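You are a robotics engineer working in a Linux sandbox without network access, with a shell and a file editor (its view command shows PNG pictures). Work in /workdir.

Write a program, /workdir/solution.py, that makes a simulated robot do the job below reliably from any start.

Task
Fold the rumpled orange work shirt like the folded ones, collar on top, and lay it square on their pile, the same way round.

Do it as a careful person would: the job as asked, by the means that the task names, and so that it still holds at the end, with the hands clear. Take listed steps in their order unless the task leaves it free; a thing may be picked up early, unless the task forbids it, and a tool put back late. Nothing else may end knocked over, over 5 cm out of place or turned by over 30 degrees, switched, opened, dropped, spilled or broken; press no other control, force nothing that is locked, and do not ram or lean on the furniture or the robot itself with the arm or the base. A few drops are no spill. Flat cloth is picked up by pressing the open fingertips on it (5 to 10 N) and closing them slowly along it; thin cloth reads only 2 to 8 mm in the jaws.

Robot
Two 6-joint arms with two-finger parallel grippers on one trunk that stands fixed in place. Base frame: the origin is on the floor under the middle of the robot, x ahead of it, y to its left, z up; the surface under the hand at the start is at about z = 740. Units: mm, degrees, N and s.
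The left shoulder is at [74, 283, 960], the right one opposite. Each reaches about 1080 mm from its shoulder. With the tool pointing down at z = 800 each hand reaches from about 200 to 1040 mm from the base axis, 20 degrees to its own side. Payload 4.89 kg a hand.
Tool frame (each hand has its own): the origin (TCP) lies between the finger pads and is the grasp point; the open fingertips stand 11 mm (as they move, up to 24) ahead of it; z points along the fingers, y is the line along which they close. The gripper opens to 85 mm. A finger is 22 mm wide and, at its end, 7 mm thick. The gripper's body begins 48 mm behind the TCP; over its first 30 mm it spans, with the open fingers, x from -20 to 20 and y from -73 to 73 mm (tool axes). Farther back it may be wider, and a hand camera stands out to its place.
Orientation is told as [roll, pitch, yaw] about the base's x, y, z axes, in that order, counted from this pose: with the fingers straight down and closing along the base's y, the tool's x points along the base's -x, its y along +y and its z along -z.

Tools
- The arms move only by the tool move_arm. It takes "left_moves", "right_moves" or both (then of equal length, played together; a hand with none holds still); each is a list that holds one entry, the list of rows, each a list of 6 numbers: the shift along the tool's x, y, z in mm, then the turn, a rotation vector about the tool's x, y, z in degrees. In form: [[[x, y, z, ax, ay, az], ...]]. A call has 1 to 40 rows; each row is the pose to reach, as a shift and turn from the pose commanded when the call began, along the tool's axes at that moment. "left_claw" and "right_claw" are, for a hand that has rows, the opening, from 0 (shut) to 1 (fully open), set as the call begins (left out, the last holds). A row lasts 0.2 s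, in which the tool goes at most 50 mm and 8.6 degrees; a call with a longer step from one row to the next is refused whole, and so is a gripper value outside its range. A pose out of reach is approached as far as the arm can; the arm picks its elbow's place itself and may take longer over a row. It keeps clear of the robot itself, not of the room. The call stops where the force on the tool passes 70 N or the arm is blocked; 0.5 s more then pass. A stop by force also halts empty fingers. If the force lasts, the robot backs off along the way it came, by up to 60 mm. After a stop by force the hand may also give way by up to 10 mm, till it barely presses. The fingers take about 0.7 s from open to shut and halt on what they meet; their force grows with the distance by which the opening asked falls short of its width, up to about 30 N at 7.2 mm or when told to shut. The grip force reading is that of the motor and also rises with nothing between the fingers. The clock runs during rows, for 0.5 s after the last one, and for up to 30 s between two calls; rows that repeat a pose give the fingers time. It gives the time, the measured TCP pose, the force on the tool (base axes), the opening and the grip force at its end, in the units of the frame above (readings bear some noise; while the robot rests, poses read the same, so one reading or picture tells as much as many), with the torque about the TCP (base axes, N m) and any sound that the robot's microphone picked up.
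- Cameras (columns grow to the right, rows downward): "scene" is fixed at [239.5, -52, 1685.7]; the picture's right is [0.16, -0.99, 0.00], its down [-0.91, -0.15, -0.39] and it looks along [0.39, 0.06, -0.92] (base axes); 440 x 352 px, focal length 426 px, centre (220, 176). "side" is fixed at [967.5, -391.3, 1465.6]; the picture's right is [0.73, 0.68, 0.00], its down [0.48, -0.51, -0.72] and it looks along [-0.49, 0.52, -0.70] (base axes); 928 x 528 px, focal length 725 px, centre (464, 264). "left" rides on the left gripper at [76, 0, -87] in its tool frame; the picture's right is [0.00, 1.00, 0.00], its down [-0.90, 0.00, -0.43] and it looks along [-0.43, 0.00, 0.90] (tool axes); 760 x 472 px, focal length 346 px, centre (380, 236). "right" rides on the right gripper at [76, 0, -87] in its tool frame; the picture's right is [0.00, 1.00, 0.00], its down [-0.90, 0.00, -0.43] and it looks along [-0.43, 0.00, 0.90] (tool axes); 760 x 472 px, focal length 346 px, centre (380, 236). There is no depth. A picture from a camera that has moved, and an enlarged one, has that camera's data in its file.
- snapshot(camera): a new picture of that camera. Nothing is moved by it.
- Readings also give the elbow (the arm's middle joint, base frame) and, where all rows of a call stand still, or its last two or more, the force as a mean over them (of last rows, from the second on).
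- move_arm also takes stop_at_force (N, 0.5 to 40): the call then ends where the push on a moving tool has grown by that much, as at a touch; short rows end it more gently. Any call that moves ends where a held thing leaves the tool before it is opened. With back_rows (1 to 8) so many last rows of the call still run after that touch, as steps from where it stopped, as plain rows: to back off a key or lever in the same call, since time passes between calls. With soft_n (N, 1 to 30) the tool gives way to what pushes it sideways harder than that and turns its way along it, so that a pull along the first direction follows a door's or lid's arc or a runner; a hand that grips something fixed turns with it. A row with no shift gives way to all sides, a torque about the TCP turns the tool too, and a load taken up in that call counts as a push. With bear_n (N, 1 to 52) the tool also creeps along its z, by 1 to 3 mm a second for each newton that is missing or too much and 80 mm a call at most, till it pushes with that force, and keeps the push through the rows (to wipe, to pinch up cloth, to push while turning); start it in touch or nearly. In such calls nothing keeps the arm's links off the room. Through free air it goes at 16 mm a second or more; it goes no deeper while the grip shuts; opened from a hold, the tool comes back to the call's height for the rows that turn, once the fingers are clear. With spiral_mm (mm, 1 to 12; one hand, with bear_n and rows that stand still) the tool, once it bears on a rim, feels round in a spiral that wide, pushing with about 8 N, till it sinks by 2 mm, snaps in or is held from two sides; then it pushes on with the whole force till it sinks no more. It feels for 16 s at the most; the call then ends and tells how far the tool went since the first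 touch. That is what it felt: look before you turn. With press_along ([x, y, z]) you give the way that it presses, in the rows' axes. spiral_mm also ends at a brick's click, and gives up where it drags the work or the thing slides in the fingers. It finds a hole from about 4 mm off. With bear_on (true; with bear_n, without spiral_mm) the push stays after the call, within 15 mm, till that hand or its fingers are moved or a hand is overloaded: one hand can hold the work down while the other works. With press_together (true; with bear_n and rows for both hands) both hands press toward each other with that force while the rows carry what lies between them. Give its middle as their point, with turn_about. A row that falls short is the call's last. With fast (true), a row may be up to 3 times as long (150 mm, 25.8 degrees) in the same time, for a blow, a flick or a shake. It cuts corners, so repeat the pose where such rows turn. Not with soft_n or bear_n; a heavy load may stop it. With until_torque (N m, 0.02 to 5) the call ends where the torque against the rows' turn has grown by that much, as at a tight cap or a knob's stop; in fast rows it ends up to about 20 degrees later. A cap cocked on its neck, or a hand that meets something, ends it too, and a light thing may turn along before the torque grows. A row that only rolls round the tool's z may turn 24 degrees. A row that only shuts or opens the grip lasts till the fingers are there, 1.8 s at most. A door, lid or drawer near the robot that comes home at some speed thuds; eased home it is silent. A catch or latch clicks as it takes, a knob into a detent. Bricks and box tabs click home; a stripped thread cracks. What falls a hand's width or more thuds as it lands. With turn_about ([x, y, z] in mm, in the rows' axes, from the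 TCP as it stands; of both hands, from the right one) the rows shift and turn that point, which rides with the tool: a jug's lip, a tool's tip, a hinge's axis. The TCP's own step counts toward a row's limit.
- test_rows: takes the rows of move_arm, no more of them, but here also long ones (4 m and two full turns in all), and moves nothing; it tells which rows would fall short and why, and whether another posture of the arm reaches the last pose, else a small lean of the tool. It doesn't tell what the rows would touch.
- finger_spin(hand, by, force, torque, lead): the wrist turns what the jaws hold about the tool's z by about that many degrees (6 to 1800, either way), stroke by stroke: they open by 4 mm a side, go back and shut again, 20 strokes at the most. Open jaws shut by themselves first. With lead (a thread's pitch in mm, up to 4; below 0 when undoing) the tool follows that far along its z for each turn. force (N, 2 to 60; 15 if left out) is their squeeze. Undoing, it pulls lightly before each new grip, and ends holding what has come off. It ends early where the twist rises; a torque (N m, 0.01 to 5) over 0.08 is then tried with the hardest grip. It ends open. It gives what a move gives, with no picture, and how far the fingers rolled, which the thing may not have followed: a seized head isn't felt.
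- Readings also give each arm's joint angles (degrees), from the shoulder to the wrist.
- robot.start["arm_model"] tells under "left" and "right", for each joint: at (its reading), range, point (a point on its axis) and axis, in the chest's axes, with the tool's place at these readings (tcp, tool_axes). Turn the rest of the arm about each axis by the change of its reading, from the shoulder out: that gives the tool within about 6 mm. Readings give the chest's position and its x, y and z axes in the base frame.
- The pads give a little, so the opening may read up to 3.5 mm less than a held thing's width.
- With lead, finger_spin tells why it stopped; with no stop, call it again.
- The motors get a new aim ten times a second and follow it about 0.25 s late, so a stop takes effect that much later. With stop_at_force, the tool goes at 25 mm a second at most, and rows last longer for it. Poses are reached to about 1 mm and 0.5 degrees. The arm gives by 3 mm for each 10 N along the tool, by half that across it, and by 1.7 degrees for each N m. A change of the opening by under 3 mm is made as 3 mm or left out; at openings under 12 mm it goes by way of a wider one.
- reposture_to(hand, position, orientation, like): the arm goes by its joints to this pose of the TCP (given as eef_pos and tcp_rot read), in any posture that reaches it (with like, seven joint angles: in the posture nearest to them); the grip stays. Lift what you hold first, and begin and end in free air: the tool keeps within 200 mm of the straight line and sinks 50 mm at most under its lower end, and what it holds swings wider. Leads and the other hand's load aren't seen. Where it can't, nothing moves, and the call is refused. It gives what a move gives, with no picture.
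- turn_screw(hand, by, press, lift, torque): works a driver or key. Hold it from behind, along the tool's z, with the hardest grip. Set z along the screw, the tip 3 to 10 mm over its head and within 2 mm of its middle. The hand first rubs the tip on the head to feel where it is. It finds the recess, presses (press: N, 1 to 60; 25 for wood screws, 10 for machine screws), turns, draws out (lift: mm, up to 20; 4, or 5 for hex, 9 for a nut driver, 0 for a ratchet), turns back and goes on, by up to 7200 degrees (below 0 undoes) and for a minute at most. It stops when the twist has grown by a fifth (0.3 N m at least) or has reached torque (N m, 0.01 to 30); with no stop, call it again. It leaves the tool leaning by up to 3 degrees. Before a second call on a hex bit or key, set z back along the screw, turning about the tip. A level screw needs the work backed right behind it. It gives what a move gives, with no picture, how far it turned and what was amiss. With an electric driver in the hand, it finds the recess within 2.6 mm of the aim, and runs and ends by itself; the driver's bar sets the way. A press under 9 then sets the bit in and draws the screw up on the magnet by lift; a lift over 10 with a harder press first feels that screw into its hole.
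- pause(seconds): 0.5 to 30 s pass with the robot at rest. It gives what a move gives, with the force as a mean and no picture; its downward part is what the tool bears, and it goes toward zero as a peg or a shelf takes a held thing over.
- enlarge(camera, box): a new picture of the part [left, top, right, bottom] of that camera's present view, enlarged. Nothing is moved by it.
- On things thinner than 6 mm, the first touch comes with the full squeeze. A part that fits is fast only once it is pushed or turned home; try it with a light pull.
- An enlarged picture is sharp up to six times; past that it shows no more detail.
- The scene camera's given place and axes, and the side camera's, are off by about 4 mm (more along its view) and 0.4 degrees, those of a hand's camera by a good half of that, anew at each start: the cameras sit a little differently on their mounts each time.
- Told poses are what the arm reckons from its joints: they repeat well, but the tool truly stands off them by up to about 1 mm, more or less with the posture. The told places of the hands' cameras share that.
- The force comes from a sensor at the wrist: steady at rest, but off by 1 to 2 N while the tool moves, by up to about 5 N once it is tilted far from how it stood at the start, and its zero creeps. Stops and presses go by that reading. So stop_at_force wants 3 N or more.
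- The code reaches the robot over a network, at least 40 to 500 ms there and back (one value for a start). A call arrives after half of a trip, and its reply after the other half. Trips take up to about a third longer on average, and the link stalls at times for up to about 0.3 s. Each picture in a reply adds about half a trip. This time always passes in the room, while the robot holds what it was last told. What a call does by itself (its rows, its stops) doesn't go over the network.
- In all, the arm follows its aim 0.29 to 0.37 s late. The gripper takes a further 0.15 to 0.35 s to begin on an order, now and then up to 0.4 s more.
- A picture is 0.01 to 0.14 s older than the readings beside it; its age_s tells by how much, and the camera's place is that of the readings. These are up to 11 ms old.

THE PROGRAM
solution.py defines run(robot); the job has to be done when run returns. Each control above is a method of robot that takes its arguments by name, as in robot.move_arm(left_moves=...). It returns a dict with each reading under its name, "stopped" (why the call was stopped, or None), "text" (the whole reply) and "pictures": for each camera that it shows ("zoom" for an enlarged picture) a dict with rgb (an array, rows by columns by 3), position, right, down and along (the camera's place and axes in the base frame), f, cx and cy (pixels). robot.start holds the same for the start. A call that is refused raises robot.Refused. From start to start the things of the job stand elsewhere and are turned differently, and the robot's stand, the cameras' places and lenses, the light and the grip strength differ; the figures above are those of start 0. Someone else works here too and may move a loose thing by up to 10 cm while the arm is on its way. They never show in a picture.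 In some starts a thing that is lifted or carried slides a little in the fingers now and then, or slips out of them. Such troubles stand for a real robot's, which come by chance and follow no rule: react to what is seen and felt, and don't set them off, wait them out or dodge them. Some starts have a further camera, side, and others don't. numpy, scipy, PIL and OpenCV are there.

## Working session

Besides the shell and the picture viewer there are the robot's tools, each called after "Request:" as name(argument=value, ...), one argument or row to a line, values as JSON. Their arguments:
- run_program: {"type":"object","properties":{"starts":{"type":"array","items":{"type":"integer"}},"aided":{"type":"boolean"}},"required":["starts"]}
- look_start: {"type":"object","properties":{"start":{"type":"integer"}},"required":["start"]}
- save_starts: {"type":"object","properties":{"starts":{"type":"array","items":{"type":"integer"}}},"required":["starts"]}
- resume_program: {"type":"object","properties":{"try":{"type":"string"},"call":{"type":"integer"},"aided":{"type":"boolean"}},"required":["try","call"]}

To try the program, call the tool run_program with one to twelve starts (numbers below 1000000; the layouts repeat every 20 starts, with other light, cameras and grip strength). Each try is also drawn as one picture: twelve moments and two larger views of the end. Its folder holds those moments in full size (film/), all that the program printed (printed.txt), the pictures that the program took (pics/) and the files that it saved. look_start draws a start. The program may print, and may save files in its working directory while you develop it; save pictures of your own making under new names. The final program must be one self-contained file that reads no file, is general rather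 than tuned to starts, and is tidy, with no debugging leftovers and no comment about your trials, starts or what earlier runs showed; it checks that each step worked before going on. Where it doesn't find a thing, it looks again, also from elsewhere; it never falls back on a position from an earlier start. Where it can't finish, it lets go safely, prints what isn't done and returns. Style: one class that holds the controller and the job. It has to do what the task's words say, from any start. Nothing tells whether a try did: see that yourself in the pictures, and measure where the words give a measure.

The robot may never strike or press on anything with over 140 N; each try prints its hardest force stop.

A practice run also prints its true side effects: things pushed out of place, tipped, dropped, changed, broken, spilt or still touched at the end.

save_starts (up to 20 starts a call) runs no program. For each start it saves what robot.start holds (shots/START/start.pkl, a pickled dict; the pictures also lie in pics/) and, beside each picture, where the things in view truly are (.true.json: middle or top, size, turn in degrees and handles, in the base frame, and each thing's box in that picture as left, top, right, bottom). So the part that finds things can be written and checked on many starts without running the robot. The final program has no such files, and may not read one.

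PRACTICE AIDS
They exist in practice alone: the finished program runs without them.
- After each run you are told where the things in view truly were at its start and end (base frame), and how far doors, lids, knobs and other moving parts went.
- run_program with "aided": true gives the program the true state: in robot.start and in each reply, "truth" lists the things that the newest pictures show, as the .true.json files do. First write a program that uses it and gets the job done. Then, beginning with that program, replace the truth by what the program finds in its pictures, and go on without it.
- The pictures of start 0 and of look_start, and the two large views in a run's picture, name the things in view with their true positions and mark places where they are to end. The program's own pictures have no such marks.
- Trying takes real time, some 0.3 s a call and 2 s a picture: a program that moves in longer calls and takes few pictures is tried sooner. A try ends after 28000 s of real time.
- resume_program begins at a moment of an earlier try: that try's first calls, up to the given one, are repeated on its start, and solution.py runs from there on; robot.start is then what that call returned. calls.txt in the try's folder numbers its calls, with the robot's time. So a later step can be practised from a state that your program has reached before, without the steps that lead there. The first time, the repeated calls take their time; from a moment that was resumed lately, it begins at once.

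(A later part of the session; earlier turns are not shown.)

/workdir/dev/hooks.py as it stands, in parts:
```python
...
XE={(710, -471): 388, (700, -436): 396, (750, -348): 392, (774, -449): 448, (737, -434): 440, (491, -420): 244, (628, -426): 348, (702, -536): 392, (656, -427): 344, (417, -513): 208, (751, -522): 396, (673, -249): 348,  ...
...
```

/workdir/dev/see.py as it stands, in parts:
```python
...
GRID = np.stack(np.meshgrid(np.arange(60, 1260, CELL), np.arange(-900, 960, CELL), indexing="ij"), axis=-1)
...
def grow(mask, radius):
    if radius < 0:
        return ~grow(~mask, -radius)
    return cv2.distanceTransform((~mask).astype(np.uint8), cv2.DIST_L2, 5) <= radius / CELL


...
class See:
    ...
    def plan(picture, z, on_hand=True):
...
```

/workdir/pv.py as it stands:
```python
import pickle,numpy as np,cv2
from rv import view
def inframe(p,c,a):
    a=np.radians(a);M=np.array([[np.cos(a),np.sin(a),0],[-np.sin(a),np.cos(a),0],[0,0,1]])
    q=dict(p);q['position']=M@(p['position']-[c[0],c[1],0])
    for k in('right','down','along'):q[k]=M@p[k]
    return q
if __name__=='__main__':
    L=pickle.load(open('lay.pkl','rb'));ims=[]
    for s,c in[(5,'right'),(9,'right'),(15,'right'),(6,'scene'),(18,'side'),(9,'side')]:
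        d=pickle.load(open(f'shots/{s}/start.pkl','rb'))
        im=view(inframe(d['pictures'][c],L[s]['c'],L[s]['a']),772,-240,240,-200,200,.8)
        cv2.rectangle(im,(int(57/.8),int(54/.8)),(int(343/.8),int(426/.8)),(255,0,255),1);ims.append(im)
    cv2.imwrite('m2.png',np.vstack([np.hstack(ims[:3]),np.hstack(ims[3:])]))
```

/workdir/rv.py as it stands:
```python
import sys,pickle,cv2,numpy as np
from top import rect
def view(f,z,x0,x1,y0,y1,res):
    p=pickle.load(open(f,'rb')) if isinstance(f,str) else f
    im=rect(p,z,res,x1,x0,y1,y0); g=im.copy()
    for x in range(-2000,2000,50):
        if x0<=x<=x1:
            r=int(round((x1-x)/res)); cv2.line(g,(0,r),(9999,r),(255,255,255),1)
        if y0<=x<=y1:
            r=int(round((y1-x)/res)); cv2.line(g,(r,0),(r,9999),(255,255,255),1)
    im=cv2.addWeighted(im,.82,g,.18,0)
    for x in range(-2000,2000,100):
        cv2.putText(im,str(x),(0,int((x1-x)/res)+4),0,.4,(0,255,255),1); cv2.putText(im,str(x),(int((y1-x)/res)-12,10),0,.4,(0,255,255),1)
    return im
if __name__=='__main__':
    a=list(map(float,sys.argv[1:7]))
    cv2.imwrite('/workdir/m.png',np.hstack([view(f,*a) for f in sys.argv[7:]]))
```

```bash
cd /workdir && cat dev/see.py
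```

```text
CELL = 2.0
GRID = np.stack(np.meshgrid(np.arange(60, 1260, CELL), np.arange(-900, 960, CELL), indexing="ij"), axis=-1)
PILE_TOP = 779.0
HEM_WIDTH = 490.0
FOLDED = np.array([(-178, -139), (145, -139), (160, -85), (174, -72), (156, -35), (156, 35), (174, 72), (160, 85),
                   (145, 139), (-178, 139)], float)


def frame(degrees):
    return np.array([heading(degrees), heading(degrees + 90)])


def disk(radius):
    size = 2 * round(radius / CELL) + 1
    return cv2.getStructuringElement(cv2.MORPH_ELLIPSE, (size, size))


def grow(mask, radius):
    if radius < 0:
        return ~grow(~mask, -radius)
    return cv2.distanceTransform((~mask).astype(np.uint8), cv2.DIST_L2, 5) <= radius / CELL


def read(plan, points):
    index = np.rint((points - GRID[0, 0]) / CELL).astype(int)
    return plan[np.clip(index[..., 0], 0, plan.shape[0] - 1), np.clip(index[..., 1], 0, plan.shape[1] - 1)]


def fit_line(x, y):
    known = ~np.isnan(y)
    if known.sum() < len(y) / 2:
        raise LookupError("an edge of the shirt is not where it should be")
    return np.polyfit(x[known], y[known], 1)


class See:
    @staticmethod
    def plan(picture, z, on_hand=True):
        ray = np.dstack([GRID, np.full(GRID.shape[:2], z)]) - picture["position"]
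        depth = np.maximum(ray @ picture["along"], 1)
        across, down = ray @ picture["right"] / depth, ray @ picture["down"] / depth
        column = (picture["cx"] + picture["f"] * across - 0.5).astype(np.float32)
        row = (picture["cy"] + picture["f"] * down - 0.5).astype(np.float32)
        rows, columns = picture["rgb"].shape[:2]
        seen = (column >= 0) & (column <= columns - 1) & (row >= 0) & (row <= rows - 1)
        if on_hand:
            seen &= down < 0.07 + 0.5 * np.maximum(np.abs(across) - 0.42, 0)
        red, green, blue = cv2.split(cv2.remap(picture["rgb"].astype(np.float32), column, row, cv2.INTER_LINEAR))
        warmth = (red - blue) / (red + green + blue + 20)
        orange = seen & (warmth > 0.16) & (red - green > 0.42 * (red - blue))
        return {"seen": seen, "orange": grow(grow(orange, -2), 2), "warmth": warmth}

    @staticmethod
    def merge(plans):
        return {key: np.any([p[key] for p in plans], axis=0) for key in ("seen", "orange")}

    @staticmethod
    def near_edge(plan):
        bare = plan["seen"] & ~grow(plan["orange"], 50) & (np.abs(GRID[..., 1]) < 560)
        rows = np.flatnonzero(bare.sum(axis=1) > 40)
        tint = np.array([np.median(plan["warmth"][r][bare[r]]) for r in rows])
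        fall = np.where(GRID[rows[3:-3], 0, 0] < 650, tint[:-6] - tint[6:], 0)
        return GRID[rows[fall.argmax() + 3] if fall.max() > 0.035 else rows[0], 0, 0]

    @staticmethod
    def match_folded(plan, centre, angles, span, step):
        """best place of the folded pattern within span of centre: score, centre, angle"""
        def lattice(a, b):
            return np.stack(np.meshgrid(step * np.arange(-(a // step), a // step + 1),
                                        step * np.arange(-(b // step), b // step + 1), indexing="ij"), axis=-1)
        local = lattice(210, 170)
        shape = np.zeros(local.shape[:2], np.uint8)
        cv2.fillPoly(shape, [np.rint((FOLDED - local[0, 0])[:, ::-1] / step).astype(np.int32)], 1)
        along = local[..., 0]
        orange = (shape > 0) & (along > -132) & (np.abs(along + 70) > 22)
        pattern = (np.where(orange, 1, -1) / orange.size).astype(np.float32)
        window = lattice(210 + span, 170 + span)
        signs = (2 * plan["orange"] - plan["seen"]).astype(np.float32)
        best = (-np.inf,)
        for angle in angles:
            view = read(signs, centre + window @ frame(angle))
            scores = cv2.GaussianBlur(cv2.matchTemplate(view, pattern, cv2.TM_CCORR), (0, 0), 5 / step)
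            if scores.max() > best[0]:
                shift = window[np.unravel_index(scores.argmax(), scores.shape)] - local[0, 0]
                best = (scores.max(), centre + shift @ frame(angle), float(angle))
        return best

    def shirt_mask(self, plan):
        local = np.abs((GRID - self.pile) @ frame(self.pile_angle).T)
        orange = plan["orange"] & ~((local[..., 0] < 215) & (local[..., 1] < 160))
        whole = grow(grow(orange, 32), -32) | orange
        count, labels, stats, _ = cv2.connectedComponentsWithStats(whole.astype(np.uint8))
        if count < 2:
            return np.zeros_like(whole)
        return labels == 1 + stats[1:, cv2.CC_STAT_AREA].argmax()

    def find_hem(self, plan):
        """left and right corner"""
        mask = self.shirt_mask(plan) & plan["orange"]
        if not mask.any():
            return None
        contour = max(cv2.findContours(mask.astype(np.uint8), cv2.RETR_EXTERNAL, cv2.CHAIN_APPROX_NONE)[0], key=len)
        vertices = cv2.approxPolyDP(contour, 8 / CELL, True)[:, 0]
        corners = GRID[vertices[:, 1], vertices[:, 0]]
        best, best_score = None, 0.75
        for left in corners:
            for right in corners:
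                width = np.linalg.norm(left - right)
                if abs(width - HEM_WIDTH + 20) > 60:
                    continue
                out, side = frame(bearing(left - right) - 90)
                line = np.linspace(right + 20 * side, left - 20 * side, 40)
                flanks = np.linspace(20, 120, 10)[:, None] * out
                inside = np.r_[line - 30 * out, left - 25 * side - flanks, right + 25 * side - flanks]
                outside = np.r_[line + 35 * out, left + 25 * side - flanks, right - 25 * side - flanks]
                score = read(mask, inside).mean() - read(mask | ~plan["seen"], outside).mean() - abs(width - HEM_WIDTH) / 600
                if score > best_score:
                    best, best_score = (left, right), score
        return best

    def find_corner(self, plan, hand, guess, angle):
        """corner and the direction in which the hem faces there"""
        for _ in range(2):
            axes = frame(angle) * [[1], [SIDE[hand]]]
            local = (GRID[self.shirt_mask(plan) & plan["orange"]] - guess) @ axes.T
            local = local[np.abs(local).max(axis=1) < 110]
            if len(local) < 200:
                return None
            corner = local[local.sum(axis=1).argmax()]
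            places = corner[1] - np.arange(10, 70, 4)
            slope, offset = fit_line(places, self.extent(local[:, ::-1], places)[1])
            side = np.median(self.extent(local, corner[0] - np.arange(8, 30, 4))[1])
            guess = guess + np.array([slope * side + offset, side]) @ axes
            angle -= SIDE[hand] * np.degrees(np.arctan(slope))
            if np.isnan(guess).any():
                return None
        return (guess, angle) if read(plan["seen"], guess + np.array([8, 8]) @ axes) else None

    @staticmethod
    def extent(points, places):
        """lowest and highest second coordinate at each first coordinate"""
        cuts = [points[np.abs(points[:, 0] - p) <= CELL, 1] for p in places]
        return np.array([(c.min(), c.max()) if len(c) else (np.nan, np.nan) for c in cuts]).T

    def body_axis(self, mask, angle, stretch):
        """middle of the hem, direction to the collar"""
        points = GRID[mask]
        for _ in range(3):
            local = points @ frame(angle).T
            hem = np.percentile(local[:, 0], 1) - 6
            places = hem + np.linspace(*stretch, 30)
            slope, offset = fit_line(places, self.extent(local, places).mean(axis=0))
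            origin = np.array([hem, slope * hem + offset]) @ frame(angle)
            angle += np.degrees(np.arctan(slope))
        return origin, angle, (points - origin) @ frame(angle).T

    def find_collar(self, local):
        """how far aside the collar is, and how far its outline is from the smooth one"""
        places = np.arange(-230, 231, CELL)
        top = np.nan_to_num(self.extent(local[:, ::-1], places)[1])
        across = np.arange(-120, 121, CELL)
        smooth = np.interp(across, FOLDED[1:-1, 1], FOLDED[1:-1, 0])
        fits = []
        for aside in np.arange(-80, 81, CELL):
            gap = np.interp(across + aside, places, top) - smooth
            fits.append((np.std(gap - np.polyval(np.polyfit(across, gap, 1), across)), aside))
        return min(fits)[::-1]

    def find_fold_line(self, plan):
        origin, angle, local = self.body_axis(self.shirt_mask(plan), -90, (70, 300))
        aside, misfit = self.find_collar(local)
        places = np.array([FOLD_AT, FOLD_AT + aside])
        low, high = self.extent(local[:, ::-1], places)
        ends = origin + np.c_[[low[0] + 18, high[1] - 20], places] @ frame(angle)
        print('   flat', origin.round(), round(angle, 1), 'aside', aside, 'misfit', round(misfit, 1), 'len', round(high[1] - low[0]), 'w', np.ptp(self.extent(local, [40, 150, 300]), axis=0).round())
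        return ends

    def find_half_line(self, plan):
        mask = self.shirt_mask(plan)
        origin, angle, local = self.body_axis(mask, -90, (60, 600))
        band = ((GRID[grow(mask & plan["seen"] & ~plan["orange"], -8)] - origin) @ frame(angle).T)
        places = np.arange(-90, 91, 10)
        slope, lower = fit_line(places, self.extent(band[band[:, 0] > 200, ::-1], places)[0] - 8)
        low, high = self.extent(local, lower + np.array([10, 20, 30])).mean(axis=1)
        e = self.extent(local, [30, 150, 300, 470, 610])
        print('   strip', origin.round(), round(angle, 1), 'band', round(lower), round(np.degrees(slope), 1), 'len', round(local[:, 0].max()), 'w', np.ptp(e, axis=0).round(), 'mid', e.mean(axis=0).round(), 'collar', np.round(self.find_collar(local), 1))
        return origin + np.array([lower, (low + high) / 2]) @ frame(angle), angle, high - low, local[:, 0].max() - lower
FOLD_AT=143
```

```bash
cd /workdir && cat dev/job.py dev/hooks.py dev/g1.py
```

```text
class Job(Arm, See):
    def view_state(self, hand, target, yaw, distance):
        out = heading(bearing(target - ARM_BASE[hand][:2]))
        for tilt in range(45):
            axes = self.axes(yaw, tilt * out)
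            tip = np.r_[target, TABLE] - axes @ [55 - 0.19 * distance, 0, distance]
            if self.stretch(hand, tip, tilt * out[None])[0] < 775:
                break
        return np.r_[tip, yaw, tilt * out]

    def look(self, hands, z, name):
        return self.merge([self.plan(self.snap(h, name), z) for h in hands])

    def survey(self):
        self.travel({"left": [self.view_state("left", (740, 60), 0, 560)],
                     "right": [self.view_state("right", (420, -400), 0, 600)]}, claw=0.5)
        left, right = self.snap("left", "survey"), self.snap("right", "survey")
        self.edge = self.near_edge(self.plan(right, TABLE))
        plans = [self.plan(p, PILE_TOP) for p in (left, right, self.robot.start["pictures"]["right"])]
        _, self.pile, self.pile_angle = self.match_folded(self.merge(plans), np.array([640, -200]), range(-180, 180, 6), 500, 8)
        self.locate_pile(0)
        return self.plan(left, TABLE + 2)

    def locate_pile(self, yaw):
        self.travel({"right": [self.view_state("right", self.pile, yaw, 520)]})
        plan = self.look(["right"], PILE_TOP - 4, "pile")
        _, centre, angle = self.match_folded(plan, self.pile, self.pile_angle + np.arange(-40, 41, 4), 160, 8)
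        score, self.pile, self.pile_angle = self.match_folded(plan, centre, angle + np.arange(-4, 4.1, 0.5), 20, 2)
        print("   pile", round(score, 2), self.pile.round(), self.pile_angle, "edge", self.edge)

    def held(self, what):
        if self.reading["stopped"] or min(self.reading[h + "_opening"] for h in HANDS) < 0.5:
            raise LookupError("lost " + what)

    def tauten(self, force, most):
        states = {h: self.state(h) for h in HANDS}
        line = (states["left"] - states["right"])[:2]
        way = heading(bearing(line))
        pulls = []
        for extra in np.r_[-24, np.arange(4, most + 1, 12)]:
            self.play({h: [states[h] + np.r_[SIDE[h] * way * extra / 2, 0, 0, 0, 0]] * 3 for h in HANDS})
            self.held("tauten")
            pulls.append(np.subtract(self.reading["right_wrist_force"], self.reading["left_wrist_force"])[:2] @ way / 2)
            if pulls[-1] - pulls[0] >= force:
                extra -= 12 * (pulls[-1] - pulls[0] - force) / (pulls[-1] - pulls[-2])
                break
        print("   taut", np.round(pulls, 1), round(extra))
        return (np.linalg.norm(line) + extra) / 2

    def spread(self, plan, twist):
        corners = dict(zip(HANDS, self.find_hem(plan)))
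        angle = bearing(corners["left"] - corners["right"]) - 90
        self.travel({h: [self.touch_state(h, corners[h], angle + 10 * SIDE[h], 150)] for h in HANDS})
        grips = {}
        for hand in HANDS:
            corner, facing = self.find_corner(self.look([hand], TABLE + 2, "hem"), hand, corners[hand], angle)
            grips[hand] = (corner - np.array([16, 25 * SIDE[hand]]) @ frame(facing), facing)
        self.pinch(grips, 0.52, 5.5)
        self.log("pinch1")
        self.travel({h: [self.state(h) + [-10, 0, 50, 0, 0, 0], np.r_[self.state(h)[:3] + [-60, 0, 150], angle + twist[h]]] for h in HANDS}, 200)
        half = self.tauten(2.5, 40)
        middle = np.clip(self.edge + 290, 590, 690)
        collar = max((self.pile + FOLDED @ frame(self.pile_angle))[:, 1].max() + 10, -165)
        turn_back = max(collar + 90, -10 - 1.5 * (690 - middle))

        def hem(y, height, left_lean, right_lean, turn=-90, x=middle, raised=12):
            left, right = np.array([x, y]) + np.outer([half, -half], heading(turn + 90))
            outward = heading(bearing(left - ARM_BASE["left"][:2]))
            return (np.r_[left, TABLE + height + raised, turn + twist["left"], left_lean * outward],
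                    np.r_[right[0], min(right[1], 555), TABLE + height, turn + twist["right"], 0, right_lean])

        self.carry([(1.2, hem(200, 430, 25, 25, -30, middle + 30)), (1.6, hem(turn_back + 350, 740, 60, 55, -85)),
                    (0.8, hem(turn_back + 370, 735, 70, 55))])
        self.held("hang")
        self.carry([(0.8, hem(turn_back, 720, 75, 55)), (0.2, hem(turn_back, 725, 75, 55)), (0.2, hem(turn_back + 50, 690, 72, 55)),
                    (0.2, hem(turn_back + 80, 597, 66, 55)), (0.2, hem(turn_back + 100, 502, 60, 55)),
                    (0.4, hem(turn_back + 220, 330, 48, 50)), (1.4, hem(collar + 600, 60, 25, 42, raised=0)),
                    (0.6, hem(collar + 680, 18, 20, 40, raised=-6))])
        self.log("laid1")
        self.held("lay")
        self.rest(HANDS, claw=0.3)
        left, right = self.state("left"), self.state("right")
        self.travel({"left": [left + [0, 20, 60, 0, 0, 0], [middle + 100, collar + 660, 1050, -90, 20, 0], self.view_state("left", (middle, collar + 540), -90, 540)],
                     "right": [right + [0, 0, 60, 0, 0, 0], [middle - 150, collar + 330, 920, -45, 0, 30], self.view_state("right", (middle, collar + 170), -90, 540)]})
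        self.collar = collar

    def fold_sides(self):
        hem, shoulder = self.find_fold_line(self.look(HANDS, TABLE + 4, "flat"))
        self.truth()
        angle = bearing(shoulder - hem)
        self.pinch({"left": (hem, angle), "right": (shoulder, angle)}, 0.62, 5.5)
        self.log("pinch2")
        slack = np.linalg.norm(shoulder - hem) / 2
        far, middle = max(self.edge + 400, 720), self.collar + 385

        def line(out, height, half):
            return [np.r_[far + out, middle + SIDE[h] * half, TABLE + height, -90, 0, 0] for h in HANDS]

        self.carry([(0.4, [self.state(h) + [-15, 0, 70, 0, 0, 0] for h in HANDS]), (1.6, line(90, 505, slack))])
        half = self.tauten(4, 76)
        self.carry([(0.4, line(55, 482, half)), (0.8, line(-80, 382, half)), (1.4, line(-320, 220, half)), (0.6, line(-420, 207, half)),
                    (0.2, line(-415, 202, half)), (1.4, line(-200, 55, half)), (1.2, line(-30, 35, half)), (0.2, line(-5, 24, half)),
                    (0.4, line(0, 14, half - 12))])
        self.log("laid2")
        self.held("lay2")
        self.rest(HANDS, claw=0.3)
        self.travel({h: [self.state(h) + [25, 0, 5, 0, 0, 0], self.state(h) + [30, 0, 70, 0, 0, 0],
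                         self.view_state(h, (far - 130, middle - 15 + SIDE[h] * 185), -90, 520)] for h in HANDS})

    def stack(self, throw):
        plan = self.look(HANDS, TABLE + 10, "strip")
        self.truth()
        band, angle, width, length = self.find_half_line(plan)
        self.locate_pile(-90)
        centre = band - 21 * heading(angle)
        slack = width / 2 - 22
        grips = {h: (centre + SIDE[h] * slack * heading(angle + 90), angle + 90, 0 if h == "left" else 12) for h in HANDS}
        self.travel({"left": [np.r_[grips["left"][0] + [0, 60], 1000, angle + 60], self.touch_state("left", *grips["left"][:2], 100)],
                     "right": [np.r_[grips["right"][0] + [0, -200], 1000, angle + 60, 12, 0], self.touch_state("right", *grips["right"][:2], 100, 12)]}, claw=0.65)
        self.pinch(grips, 0.65, 6, 5)
        self.log("pinch3")

        def fold(place, z, turn, lean=0):
            across = heading(turn + 90)
            left, right = place + np.outer([slack + 4, -slack - 4], across)
            cramped = np.clip((360 - place[0]) / 100, 0, 1)
            inward = -34 * cramped * heading(turn)
            return (np.r_[left, z, turn + 90, inward + lean * heading(bearing(left - ARM_BASE["left"][:2]))],
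                    np.r_[right, z, turn + 90, inward + 12 * (1 - cramped) * across])

        def over(along, height, lean=0):
            return fold(self.pile + along * heading(self.pile_angle), PILE_TOP + height, self.pile_angle, lean)

        front = max(s for s in range(-60, 95, 5) if s < -55 or np.linalg.norm((over(s, 0)[0][:3] - ARM_BASE["left"])[:2]) < 1082)
        stroke = np.interp(front, [40, 90], [275, 200])
        lean = np.linalg.norm(self.reachable("left", [over(front, 380)[0]])[0, 4:])
        self.carry([(1.8, fold(centre, 1190, angle)), (1.2, fold((centre + self.pile) / 2 + [0, 100], 1200, -30)),
                    (1.6, over(front - stroke, 405, max(lean - 20, 0)))])
        self.log("over")
        self.held("carry")
        self.look(HANDS, PILE_TOP, "over")
        self.truth()
        self.carry([(0.2, over(front - stroke / 2, 380, max(lean - 10, 0)))] + [(0.2, over(front + a, z, lean)) for a, z in throw] + [(0.8, over(-161, 28, lean / 2))])
        self.log("laid3")
        self.rest(HANDS, claw=0.25)
        back = lambda h, by: self.state(h) - np.r_[by * self.pose(h)[1][:, 2], 0, 0, 0]
        self.travel({"left": [back("left", 70), [480, 50, 1000, 45], [520, 250, 1000, 0]],
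                     "right": [back("right", 70), back("right", 70) + [100, 0, 150, -30, 0, 0], self.view_state("right", self.pile, self.pile_angle, 560)]})
        self.look(["right"], PILE_TOP + 20, "end")
        self.snap("scene", "end")
        self.truth()
import os,time,pickle
SG=SIDE;BASE={h:b[:2] for h,b in ARM_BASE.items()}
XE={(710, -471): 388, (700, -436): 396, (750, -348): 392, (774, -449): 448, (737, -434): 440, (491, -420): 244, (628, -426): 348, (702, -536): 392, (656, -427): 344, (417, -513): 208, (751, -522): 396, (673, -249): 348, (629, -480): 344, (650, -423): 392, (575, -339): 344, (622, -498): 284, (645, -483): 388, (723, -419): 388, (565, -294): 200, (693, -502): 456}
Q6={'left':0,'right':0}
def links(h,p,R):
    s=SG[h];z=R[:,2];b=np.r_[BASE[h],960.];w2=p-242*z;d=w2-b
    ph=np.arctan2(d[1],d[0])+s*np.arcsin(min(1,134/np.hypot(d[0],d[1])))
    e=np.array([np.cos(ph),np.sin(ph),0]);n=np.array([-e[1],e[0],0])
    l=np.cross(z,n);sq5=np.linalg.norm(l);l/=sq5;wa=w2-100*l;w1=wa+s*134*n
    r,hh=(w1-b)@e,w1[2]-960;D=np.hypot(r,hh)
    a=np.arctan2(hh,r)+np.arccos(np.clip((425**2+D*D-392**2)/(2*425*D),-1,1))
    el=b+425*(e*np.cos(a)+[0,0,np.sin(a)]);o=-s*n
    cam=p+R@[76,0,-87]
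    q6=np.degrees(np.arctan2(R[:,1]@l,R[:,0]@l*-1));Q6[h]=max(Q6[h],abs(q6))
    return D,np.degrees(np.arcsin(min(sq5,1))),dict(upper=(b+138*o,el+138*o,58),elbow=(el,el+138*o,60),fore=(el+7*o,w1+7*o,45),w1=(w1,wa,42),w2=(wa,w2,42),tool=(w2,p-80*z,42),fing=(p-80*z,p+5*z,25),cam=(p-87*z,cam,20))
def segd(a,b,c,d):
    t=np.linspace(0,1,12)[:,None];P=a+(b-a)*t;v=d-c
    u=np.clip((P-c)@v/(v@v),0,1)[:,None]
    return np.linalg.norm(P-c-u*v,axis=1).min()
def clear(pl,pr):
    Dl,ql,A=links('left',*pl);Dr,qr,B=links('right',*pr)
    m=min((segd(a[0],a[1],b[0],b[1])-a[2]-b[2],i,j) for i,a in A.items() for j,b in B.items())
    low=min(min(a[0][2],a[1][2])-a[2] for X in(A,B) for k,a in X.items() if k not in('fing','cam','tool'))
    own=min(segd(*X[i][:2],*X['upper'][:2])-X[i][2]-58 for X in(A,B) for i in('tool','fing','cam','w2'))
    return round(m[0]),m[1],m[2],round(Dl),round(Dr),round(min(ql,qr)),round(low-740),round(own)
class Hooks:
    n=0;t0=time.time();tr=None;loud=False
    def start_no(s): return int(os.getcwd().split('start')[-1]) if 'start' in os.getcwd() else 0
    def check(s,poses):
        n=len(next(iter(poses.values())));P={h:poses.get(h,[s.pose(h)]*n) for h in HANDS}
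        Q6.update(left=0,right=0);C=[clear(a,b) for a,b in zip(P['left'],P['right'])];m=min(C);D=max(max(c[3:5]) for c in C);q,low,own=[min(c[i] for c in C) for i in(5,6,7)]
        if s.loud or m[0]<50 or D>806 or q<25 or low<55 or own<30 or max(Q6.values())>171: print('  CLEAR',m[:3],f'row {C.index(m)}/{n} D',max(c[3] for c in C),max(c[4] for c in C),'q5',q,'low',low,'own',own,'q6',*np.round(list(Q6.values())))
    def call(s,rows,claw=None,**o):
        super().call(rows,claw,**o)
        odd=[l for l in s.reading['text'].split('\n') if not l.startswith(('left_','right_','chest','time_s','left joints','right joints'))]
        if odd: print('  TEXT',s.reading['time_s'],odd)
    def log(s,tag=''):
        l=s.reading
        print(f"[{tag}] t={l['time_s']} real={time.time()-s.t0:.0f}",*(f"| {s.state(h)[:3].round().astype(int).tolist()} o={l[h+'_opening']} g={l[h+'_finger_force']:.0f}".replace(', ',',') for h in HANDS))
    def shirt(s): return [t for t in s.tr if t['name'].startswith('orange')][0]
    def truth(s):
        if not s.tr or not [t for t in s.tr if t['name'][0]=='o']: return
        print('   T',*(f"{k}={np.array(v).astype(int).tolist()}".replace(' ','') for k,v in s.shirt().items() if k in('own_corners','neck','top_z')))
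    def snap(s,cam,name=''):
        r=s.robot.snapshot(camera=cam);p=r['pictures'][cam];s.tr=r.get('truth') or s.tr;s.n+=1
        pickle.dump(dict(p,truth=r.get('truth')),open(f"p{s.n:02d}_{name}_{cam}.pkl",'wb'))
        return p
class X(Hooks,Job):
  def job(c):
    V=c.start_no()//20%3
    tw=[{'left':-58,'right':65},{'left':90,'right':90},{'left':-40,'right':40}][V]
    c.spread(c.survey(),tw);c.fold_sides()
    c.stack([(0,368),(0,385),(0,270),(0,145),(-55,85)])
def run(robot):
    np.set_printoptions(suppress=True,precision=1)
    try: X(robot).job()
    except LookupError as e: print('FAIL',e)
```

```bash
cd /workdir && cat all.py dry.py; ls runs | tail -12; ls runs/014_start22; cat runs/014_start22/printed.txt; python3 all.py 014 end 3 500
```

```text
# one row per start: flat, strip, end (pile frame)
import cv2,numpy as np,glob,sys,os,pickle
from rv import view
from top import rect
from pv import inframe
L=pickle.load(open('lay.pkl','rb'))
N=sys.argv[1] if len(sys.argv)>1 and sys.argv[1]!='-' else sorted(os.listdir('runs'))[-1][:3]
tags=sys.argv[2].split(',') if len(sys.argv)>2 else ['flat','strip','end'];cols=int(sys.argv[3]) if len(sys.argv)>3 else 2
Hh=int(sys.argv[4]) if len(sys.argv)>4 else 300
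F=np.array([(-178,-139),(145,-139),(160,-85),(174,-72),(156,-35),(156,35),(174,72),(160,85),(145,139),(-178,139)],float)
ims=[]
for d in sorted(glob.glob(f'runs/{N}_*'),key=lambda d:int(d.split('start')[1])):
    n=int(d.split('start')[1]);row=[]
    ld=lambda t,h:pickle.load(open(sorted(glob.glob(f'{d}/*_{t}_{h}.pkl'))[-1],'rb'))
    for t in tags:
        try:
            if t=='end':
                res=480/Hh;im=rect(inframe(ld(t,'right'),L[n%20]['c'],L[n%20]['a']),795,res,240,-240,210,-210)
                cv2.polylines(im,[(([210,240]-F[:,::-1])/res).astype('i4')],True,(255,255,0),1)
            else:
                l,r=ld(t,'left'),ld(t,'right');x=l['position'][0]+l['along'][0]*600;res=740/Hh;a=370 if t=='flat' else 190;z=742 if t=='flat' else 750;cut=l['position'][1]-310
                im=np.hstack([rect(l,z,res,x+a,x-a,cut+390,cut),rect(r,z,res,x+a,x-a,cut,cut-(400 if t=='flat' else 380))])
                if t=='strip': im=np.rot90(im).copy();im=cv2.resize(im,(int(im.shape[1]*Hh/im.shape[0]),Hh))
        except IndexError: im=np.zeros((Hh,100,3),'u1')
        row.append(cv2.resize(im,(im.shape[1],Hh)))
    im=np.hstack(row);cv2.putText(im,str(n),(4,22),0,.7,(255,255,255),2);ims.append(im)
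w=max(i.shape[1] for i in ims);ims=[np.pad(i,((0,2),(0,w+4-i.shape[1]),(0,0))) for i in ims]
while len(ims)%cols: ims.append(ims[0]*0)
cv2.imwrite('m.png',np.vstack([np.hstack(ims[i:i+cols]) for i in range(0,len(ims),cols)]))
# kinematic dry run of solution.py with a fake robot
import pickle,json,numpy as np,sys,os
from scipy.spatial.transform import Rotation as Rot
import solution as S
R0=np.diag([-1.,1,-1])
class Fake:
    class Refused(Exception): pass
    def __init__(s,n):
        s.start=pickle.load(open(f'/workdir/shots/{n}/start.pkl','rb'));T={}
        for c in s.start['pictures']:
            for t in json.load(open(f'/workdir/shots/{n}/pics/000_{c}.true.json'))['things']: T[(t['name'],tuple(t['centre']))]=t
        s.start['truth']=sorted(T.values(),key=lambda t:-t['centre'][2]);s.r=dict(s.start,stopped=None,text='time_s');s.k=0
    def move_arm(s,**a):
        s.r=dict(s.r)
        for h in('left','right'):
            if h+'_moves' in a:
                M=np.array(a[h+'_moves'][0]);d=np.diff(np.r_[[[0]*6],M],axis=0);k=3 if a.get('fast') else 1
                Q=Rot.from_rotvec(np.r_[[[0]*3],M[:,3:]],degrees=True)
                if np.linalg.norm(d[:,:3],axis=1).max()>50*k or np.degrees((Q[:-1].inv()*Q[1:]).magnitude()).max()>8.6*k: print('REFUSED',h,np.linalg.norm(d[:,:3],axis=1).round())
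                R=Rot.from_euler('xyz',s.r[h+'_tcp_rot'],degrees=True).as_matrix()@R0
                s.r[h+'_eef_pos']=np.array(s.r[h+'_eef_pos'])+R@M[-1,:3];s.r[h+'_tcp_rot']=Rot.from_matrix(R@Q[-1].as_matrix()@R0).as_euler('xyz',degrees=True)
                if h=='left' and a.get('left_claw')==0.5 and s.k==0:
                    s.k=1;p=s.r['left_eef_pos'];t=[t for t in s.start['truth'] if t['name'][0]=='o'][0]
                    t['own_corners']=[p+[25,10,0],p+[-462,10,0]];t['neck']=p+[-220,-660,0]
        s.r['time_s']=round(s.r['time_s']+len(M)*.2+.7,1)
        return s.r
    def snapshot(s,camera): return dict(pictures={camera:{}},truth=s.start['truth'])

L=pickle.load(open('/workdir/lay.pkl','rb'))
os.makedirs('/tmp/dry',exist_ok=True);os.chdir('/tmp/dry')
X=S.X;import builtins
S.print=lambda *a:builtins.print(cur[0],cur[1],*a) if 'CLEAR' in a[0] or 'FAIL' in a[0] else None
cur=[0,''];X.log=lambda s,t:cur.__setitem__(1,t);X.truth=X.snap=X.plan=X.merge=X.held=lambda *a:None
X.near_edge=lambda s,p:list(S.XE.values())[cur[0]%20];X.start_no=lambda s:cur[0]
X.match_folded=lambda s,*a:(1,L[cur[0]%20]['c'],L[cur[0]%20]['a'])
X.find_hem=lambda s,p:np.array([t for t in s.robot.start['truth'] if t['name'][0]=='o'][0]['own_corners'])[:2,:2]
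X.find_corner=lambda s,p,h,g,a:(g,a+12*S.SIDE[h])
def ffl(s,p): x=np.clip(s.edge+290,590,690)+135;return np.array([[x,s.collar+680],[x,s.collar+70]])
X.find_fold_line=ffl
X.find_half_line=lambda s,p:(np.array([max(s.edge+400,720)-130,s.collar+370]),-90,275,345)
for n in eval(sys.argv[1]): cur[:]=[n,''];S.run(Fake(n%20))
013_start40
013_start60
013_start80
014_start0
014_start10
014_start22
014_start23
014_start38
014_start45
014_start47
014_start59
014_start9
calls.txt
film
film.png
p01_survey_left.pkl
p02_survey_right.pkl
p03_pile_right.pkl
p04_hem_left.pkl
p05_hem_right.pkl
p06_flat_left.pkl
p07_flat_right.pkl
p08_strip_left.pkl
p09_strip_right.pkl
p10_pile_right.pkl
p11_over_left.pkl
p12_over_right.pkl
p13_end_right.pkl
p14_end_scene.pkl
pics
printed.txt
solution.py
   pile 0.87 [ 748. -348.] -14.0 edge 218.0
[pinch1] t=16.7 real=53 | [888,305,744] o=3.6 g=33 | [809,-122,744] o=4.8 g=33
   taut [0.3 2.4 3. ] 13
[laid1] t=32.6 real=377 | [813,518,752] o=3.2 g=32 | [365,520,759] o=3.6 g=33
   flat [595. 540.] -89.4 aside -46.0 misfit 3.4 len 622 w [446. 434. 424.]
   T top_z=774 own_corners=[[827,534,754],[408,525,756],[395,41,573],[881,60,741]] neck=[558,-111,742]
[pinch2] t=47.1 real=482 | [738,504,744] o=4.1 g=32 | [697,-79,743] o=3.6 g=33
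   taut [-0.   1.   1.1  1.3  1.6  3.3  4.6] 58
[laid2] t=66.5 real=678 | [721,539,754] o=4.1 g=32 | [719,-85,754] o=3.6 g=32
   T top_z=765 own_corners=[[650,559,742],[490,561,742],[630,32,741],[534,11,746]] neck=[612,-106,742]
   strip [595. 554.] -89.8 band 320 1.2 len 681 w [296. 298. 292. 292. 294.] mid [ 1. -1.  2. -1.  3.] collar [14.   3.7]
   pile 0.89 [ 747. -346.] -14.5 edge 218.0
[pinch3] t=86.9 real=785 | [715,255,746] o=6.9 g=19 | [488,256,747] o=6.4 g=22
[over] t=92.5 real=861 | [674,-202,1181] o=6.4 g=18 | [611,-434,1185] o=5.6 g=20
   T top_z=1207 own_corners=[[655,-232,889],[599,-447,894],[602,-377,922],[650,-307,906]] neck=[649,-303,844]
[laid3] t=96.4 real=925 | [625,-188,806] o=5.2 g=33 | [562,-424,808] o=5.6 g=21
   T top_z=813 own_corners=[[887,-299,785],[804,-530,759],[815,-450,782],[863,-369,783]] neck=[922,-390,781]
```

View /workdir/m.png

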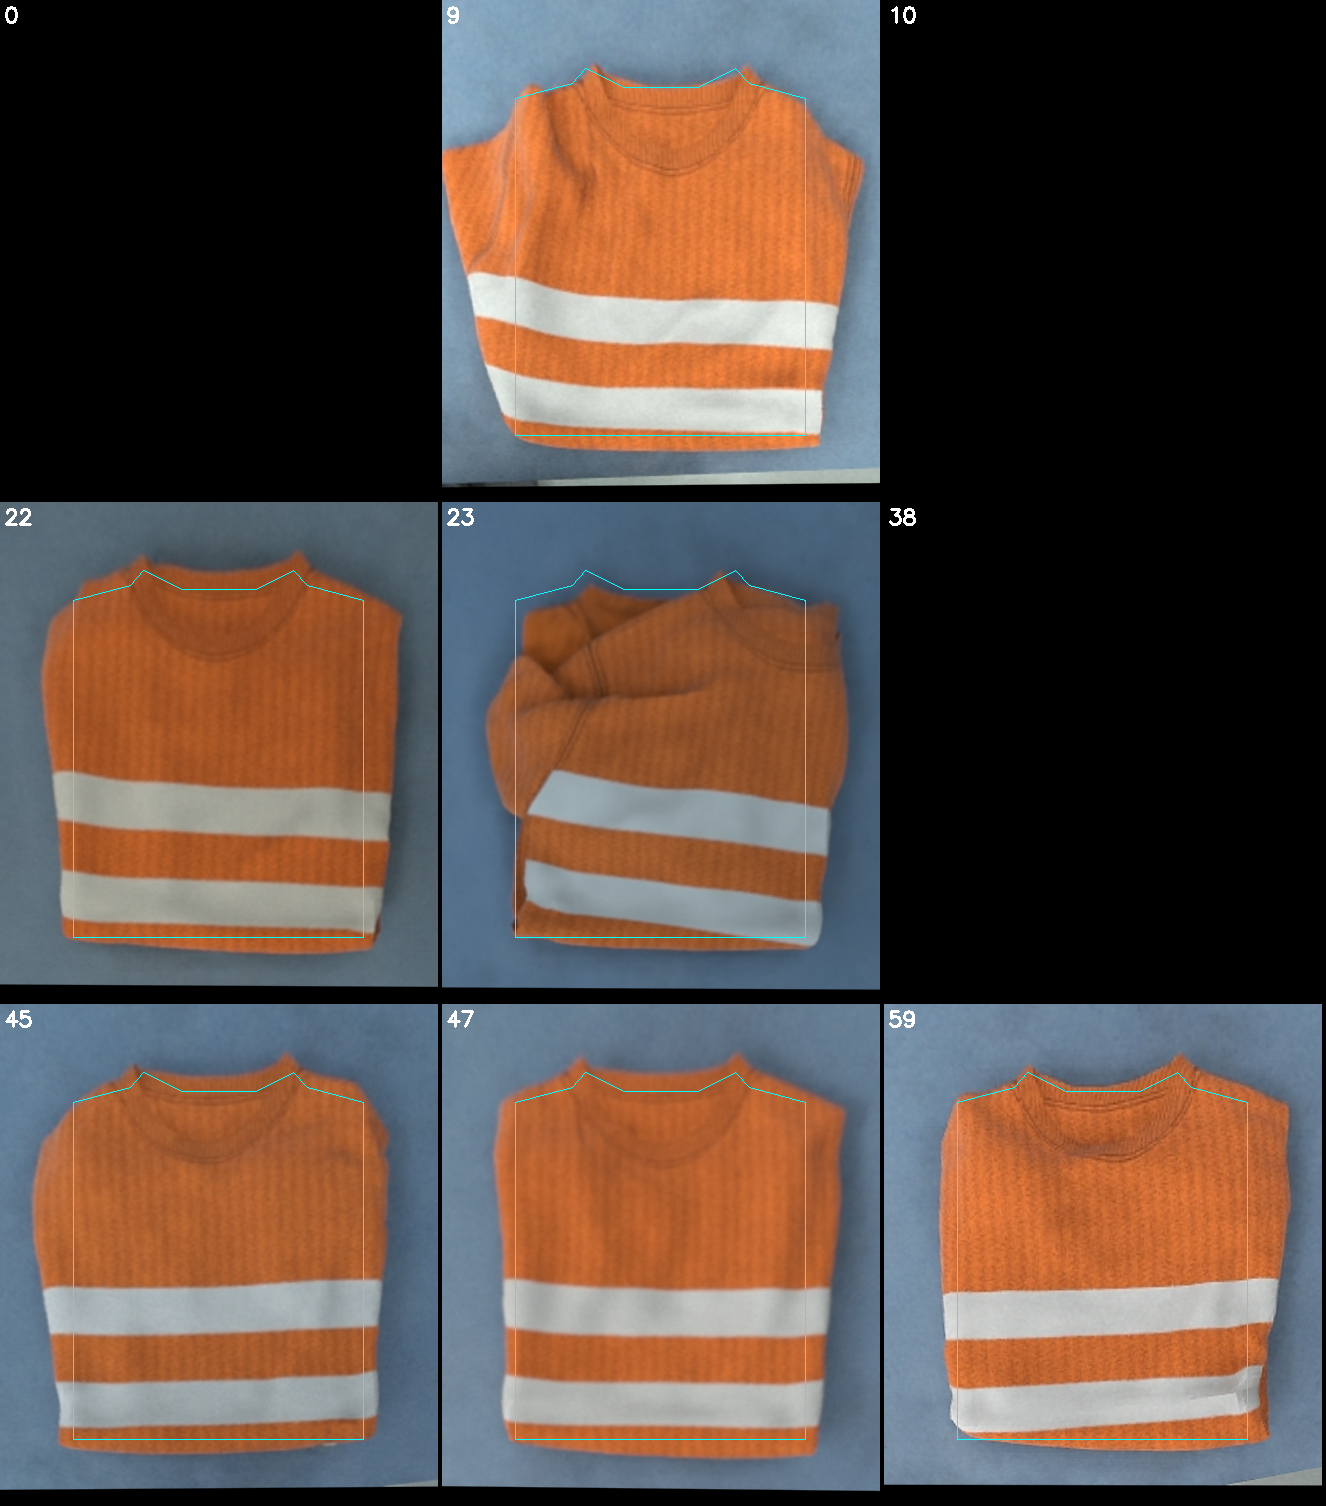

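```bash
cd /workdir && cat > t6.py <<'E'
import pickle,glob,numpy as np,cv2,solution as S
ims=[]
for d in sorted(glob.glob('runs/014_*')):
    p=pickle.load(open(d+'/p02_survey_right.pkl','rb'))
    pl=S.See.plan(p,740)
    bare = pl["seen"] & ~S.grow(pl["orange"], 50) & (np.abs(S.GRID[..., 1]) < 560)
    rows = np.flatnonzero(bare.sum(axis=1) > 40)
    tint = np.array([np.median(pl["warmth"][r][bare[r]]) for r in rows])
    n=int(d.split('start')[1])
    print(n,list(S.XE.values())[n%20],S.GRID[rows[0],0,0],(tint[::10]*100).round().astype(int)[:30].tolist())
    ims.append(cv2.resize(p['rgb'][...,::-1],(380,236)))
cv2.imwrite('m.png',np.vstack([np.hstack(ims[i:i+3]) for i in (0,3,6)]))
p=pickle.load(open('runs/014_start22/p13_end_right.pkl','rb'))
for t in p['truth']: print(t)
E
python3 t6.py
```

```text
0 388 180.0 [0, 28, 8, 0, 1, 0, 0, 0, 0, 0, 0, -9, -9, -9, -9, -9, -10, -9, -9, -10, -10, -10, -10, -10, -10, -10, -10, -9, -9, -9]
10 396 176.0 [-2, 27, 22, -1, -1, -1, -1, -1, -1, -2, -2, -11, -11, -11, -11, -11, -11, -11, -11, -11, -11, -11, -11, -11, -11, -11, -11, -11, -11, -11]
22 392 178.0 [1, 27, 18, 1, 1, 1, 1, 1, 1, 1, 1, -8, -8, -8, -8, -8, -9, -9, -9, -8, -8, -9, -9, -9, -9, -9, -9, -8, -8, -8]
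23 448 178.0 [-6, -6, 25, 24, -6, -6, -6, -6, -6, -6, -6, -6, -6, -14, -15, -15, -15, -15, -15, -16, -15, -15, -16, -16, -16, -16, -16, -16, -16, -16]
38 200 178.0 [-3, -12, -12, -12, -12, -12, -12, -13, -13, -12, -12, -13, -13, -13, -13, -13, -13, -13, -13, -13, -13, -13, -13, -13, -13, -13, -14, -13, -13, -14]
45 244 178.0 [-3, -3, -3, -6, -12, -12, -12, -12, -12, -12, -12, -13, -13, -13, -13, -13, -13, -13, -13, -13, -13, -13, -13, -13, -13, -13, -13, -13, -13, -13]
47 392 178.0 [0, 28, 7, -1, -1, -1, -1, -1, -1, -1, -1, -10, -10, -10, -10, -10, -10, -10, -10, -10, -11, -11, -11, -10, -10, -11, -10, -10, -10, -10]
59 456 180.0 [-1, -1, 28, 27, -1, -1, -1, -1, -1, -1, -1, -2, -2, -7, -10, -10, -10, -10, -10, -11, -11, -11, -11, -11, -11, -11, -11, -11, -11, -11]
9 208 174.0 [-1, -8, -10, -10, -10, -10, -9, -10, -10, -10, -10, -10, -10, -11, -11, -11, -11, -11, -11, -11, -10, -11, -11, -11, -11, -11, -11, -11, -11, -11]
{'name': 'orange work shirt', 'centre': [736.0, -348.0, 788.0], 'corners': [[840.0, -553.0, 779.0], [934.0, -219.0, 752.0], [618.0, -161.0, 800.0], [534.0, -443.0, 792.0]], 'top_z': 813.0, 'own_corners': [[887.0, -299.0, 785.0], [804.0, -530.0, 759.0], [815.0, -450.0, 782.0], [863.0, -369.0, 783.0]], 'lies_open': 0.35, 'neck': [922.0, -390.0, 781.0]}
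```

View /workdir/m.png

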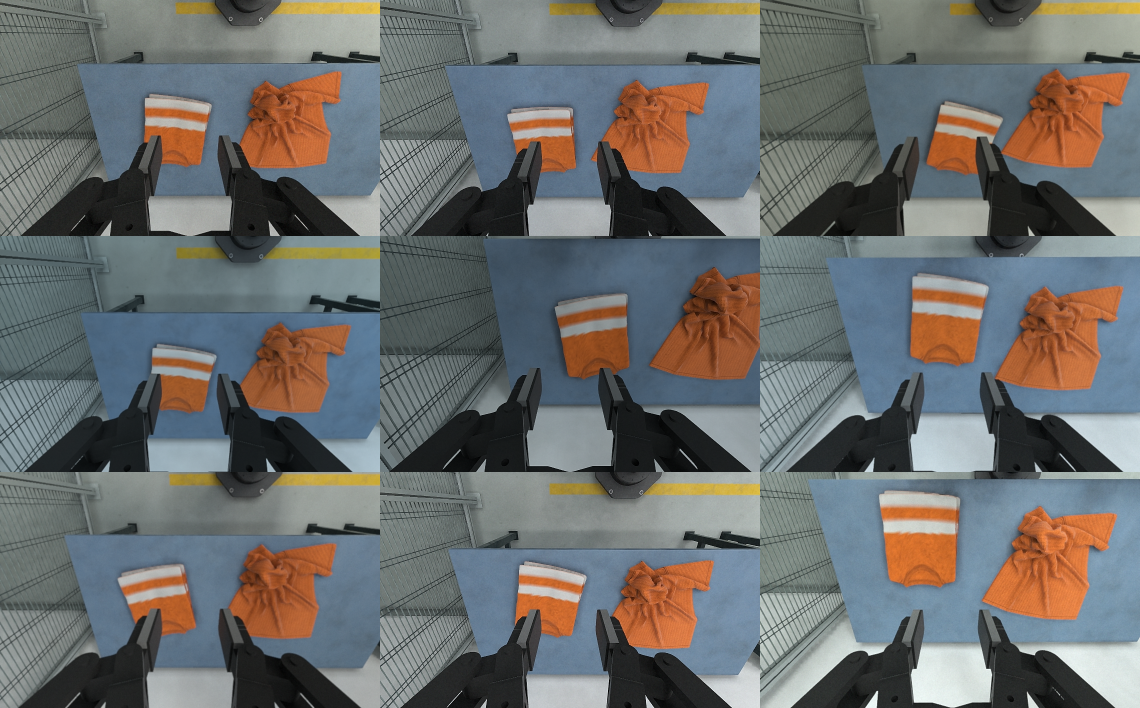

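```bash
cd /workdir && python3 all.py 014 flat 3 480
```

```text
(no output)
```

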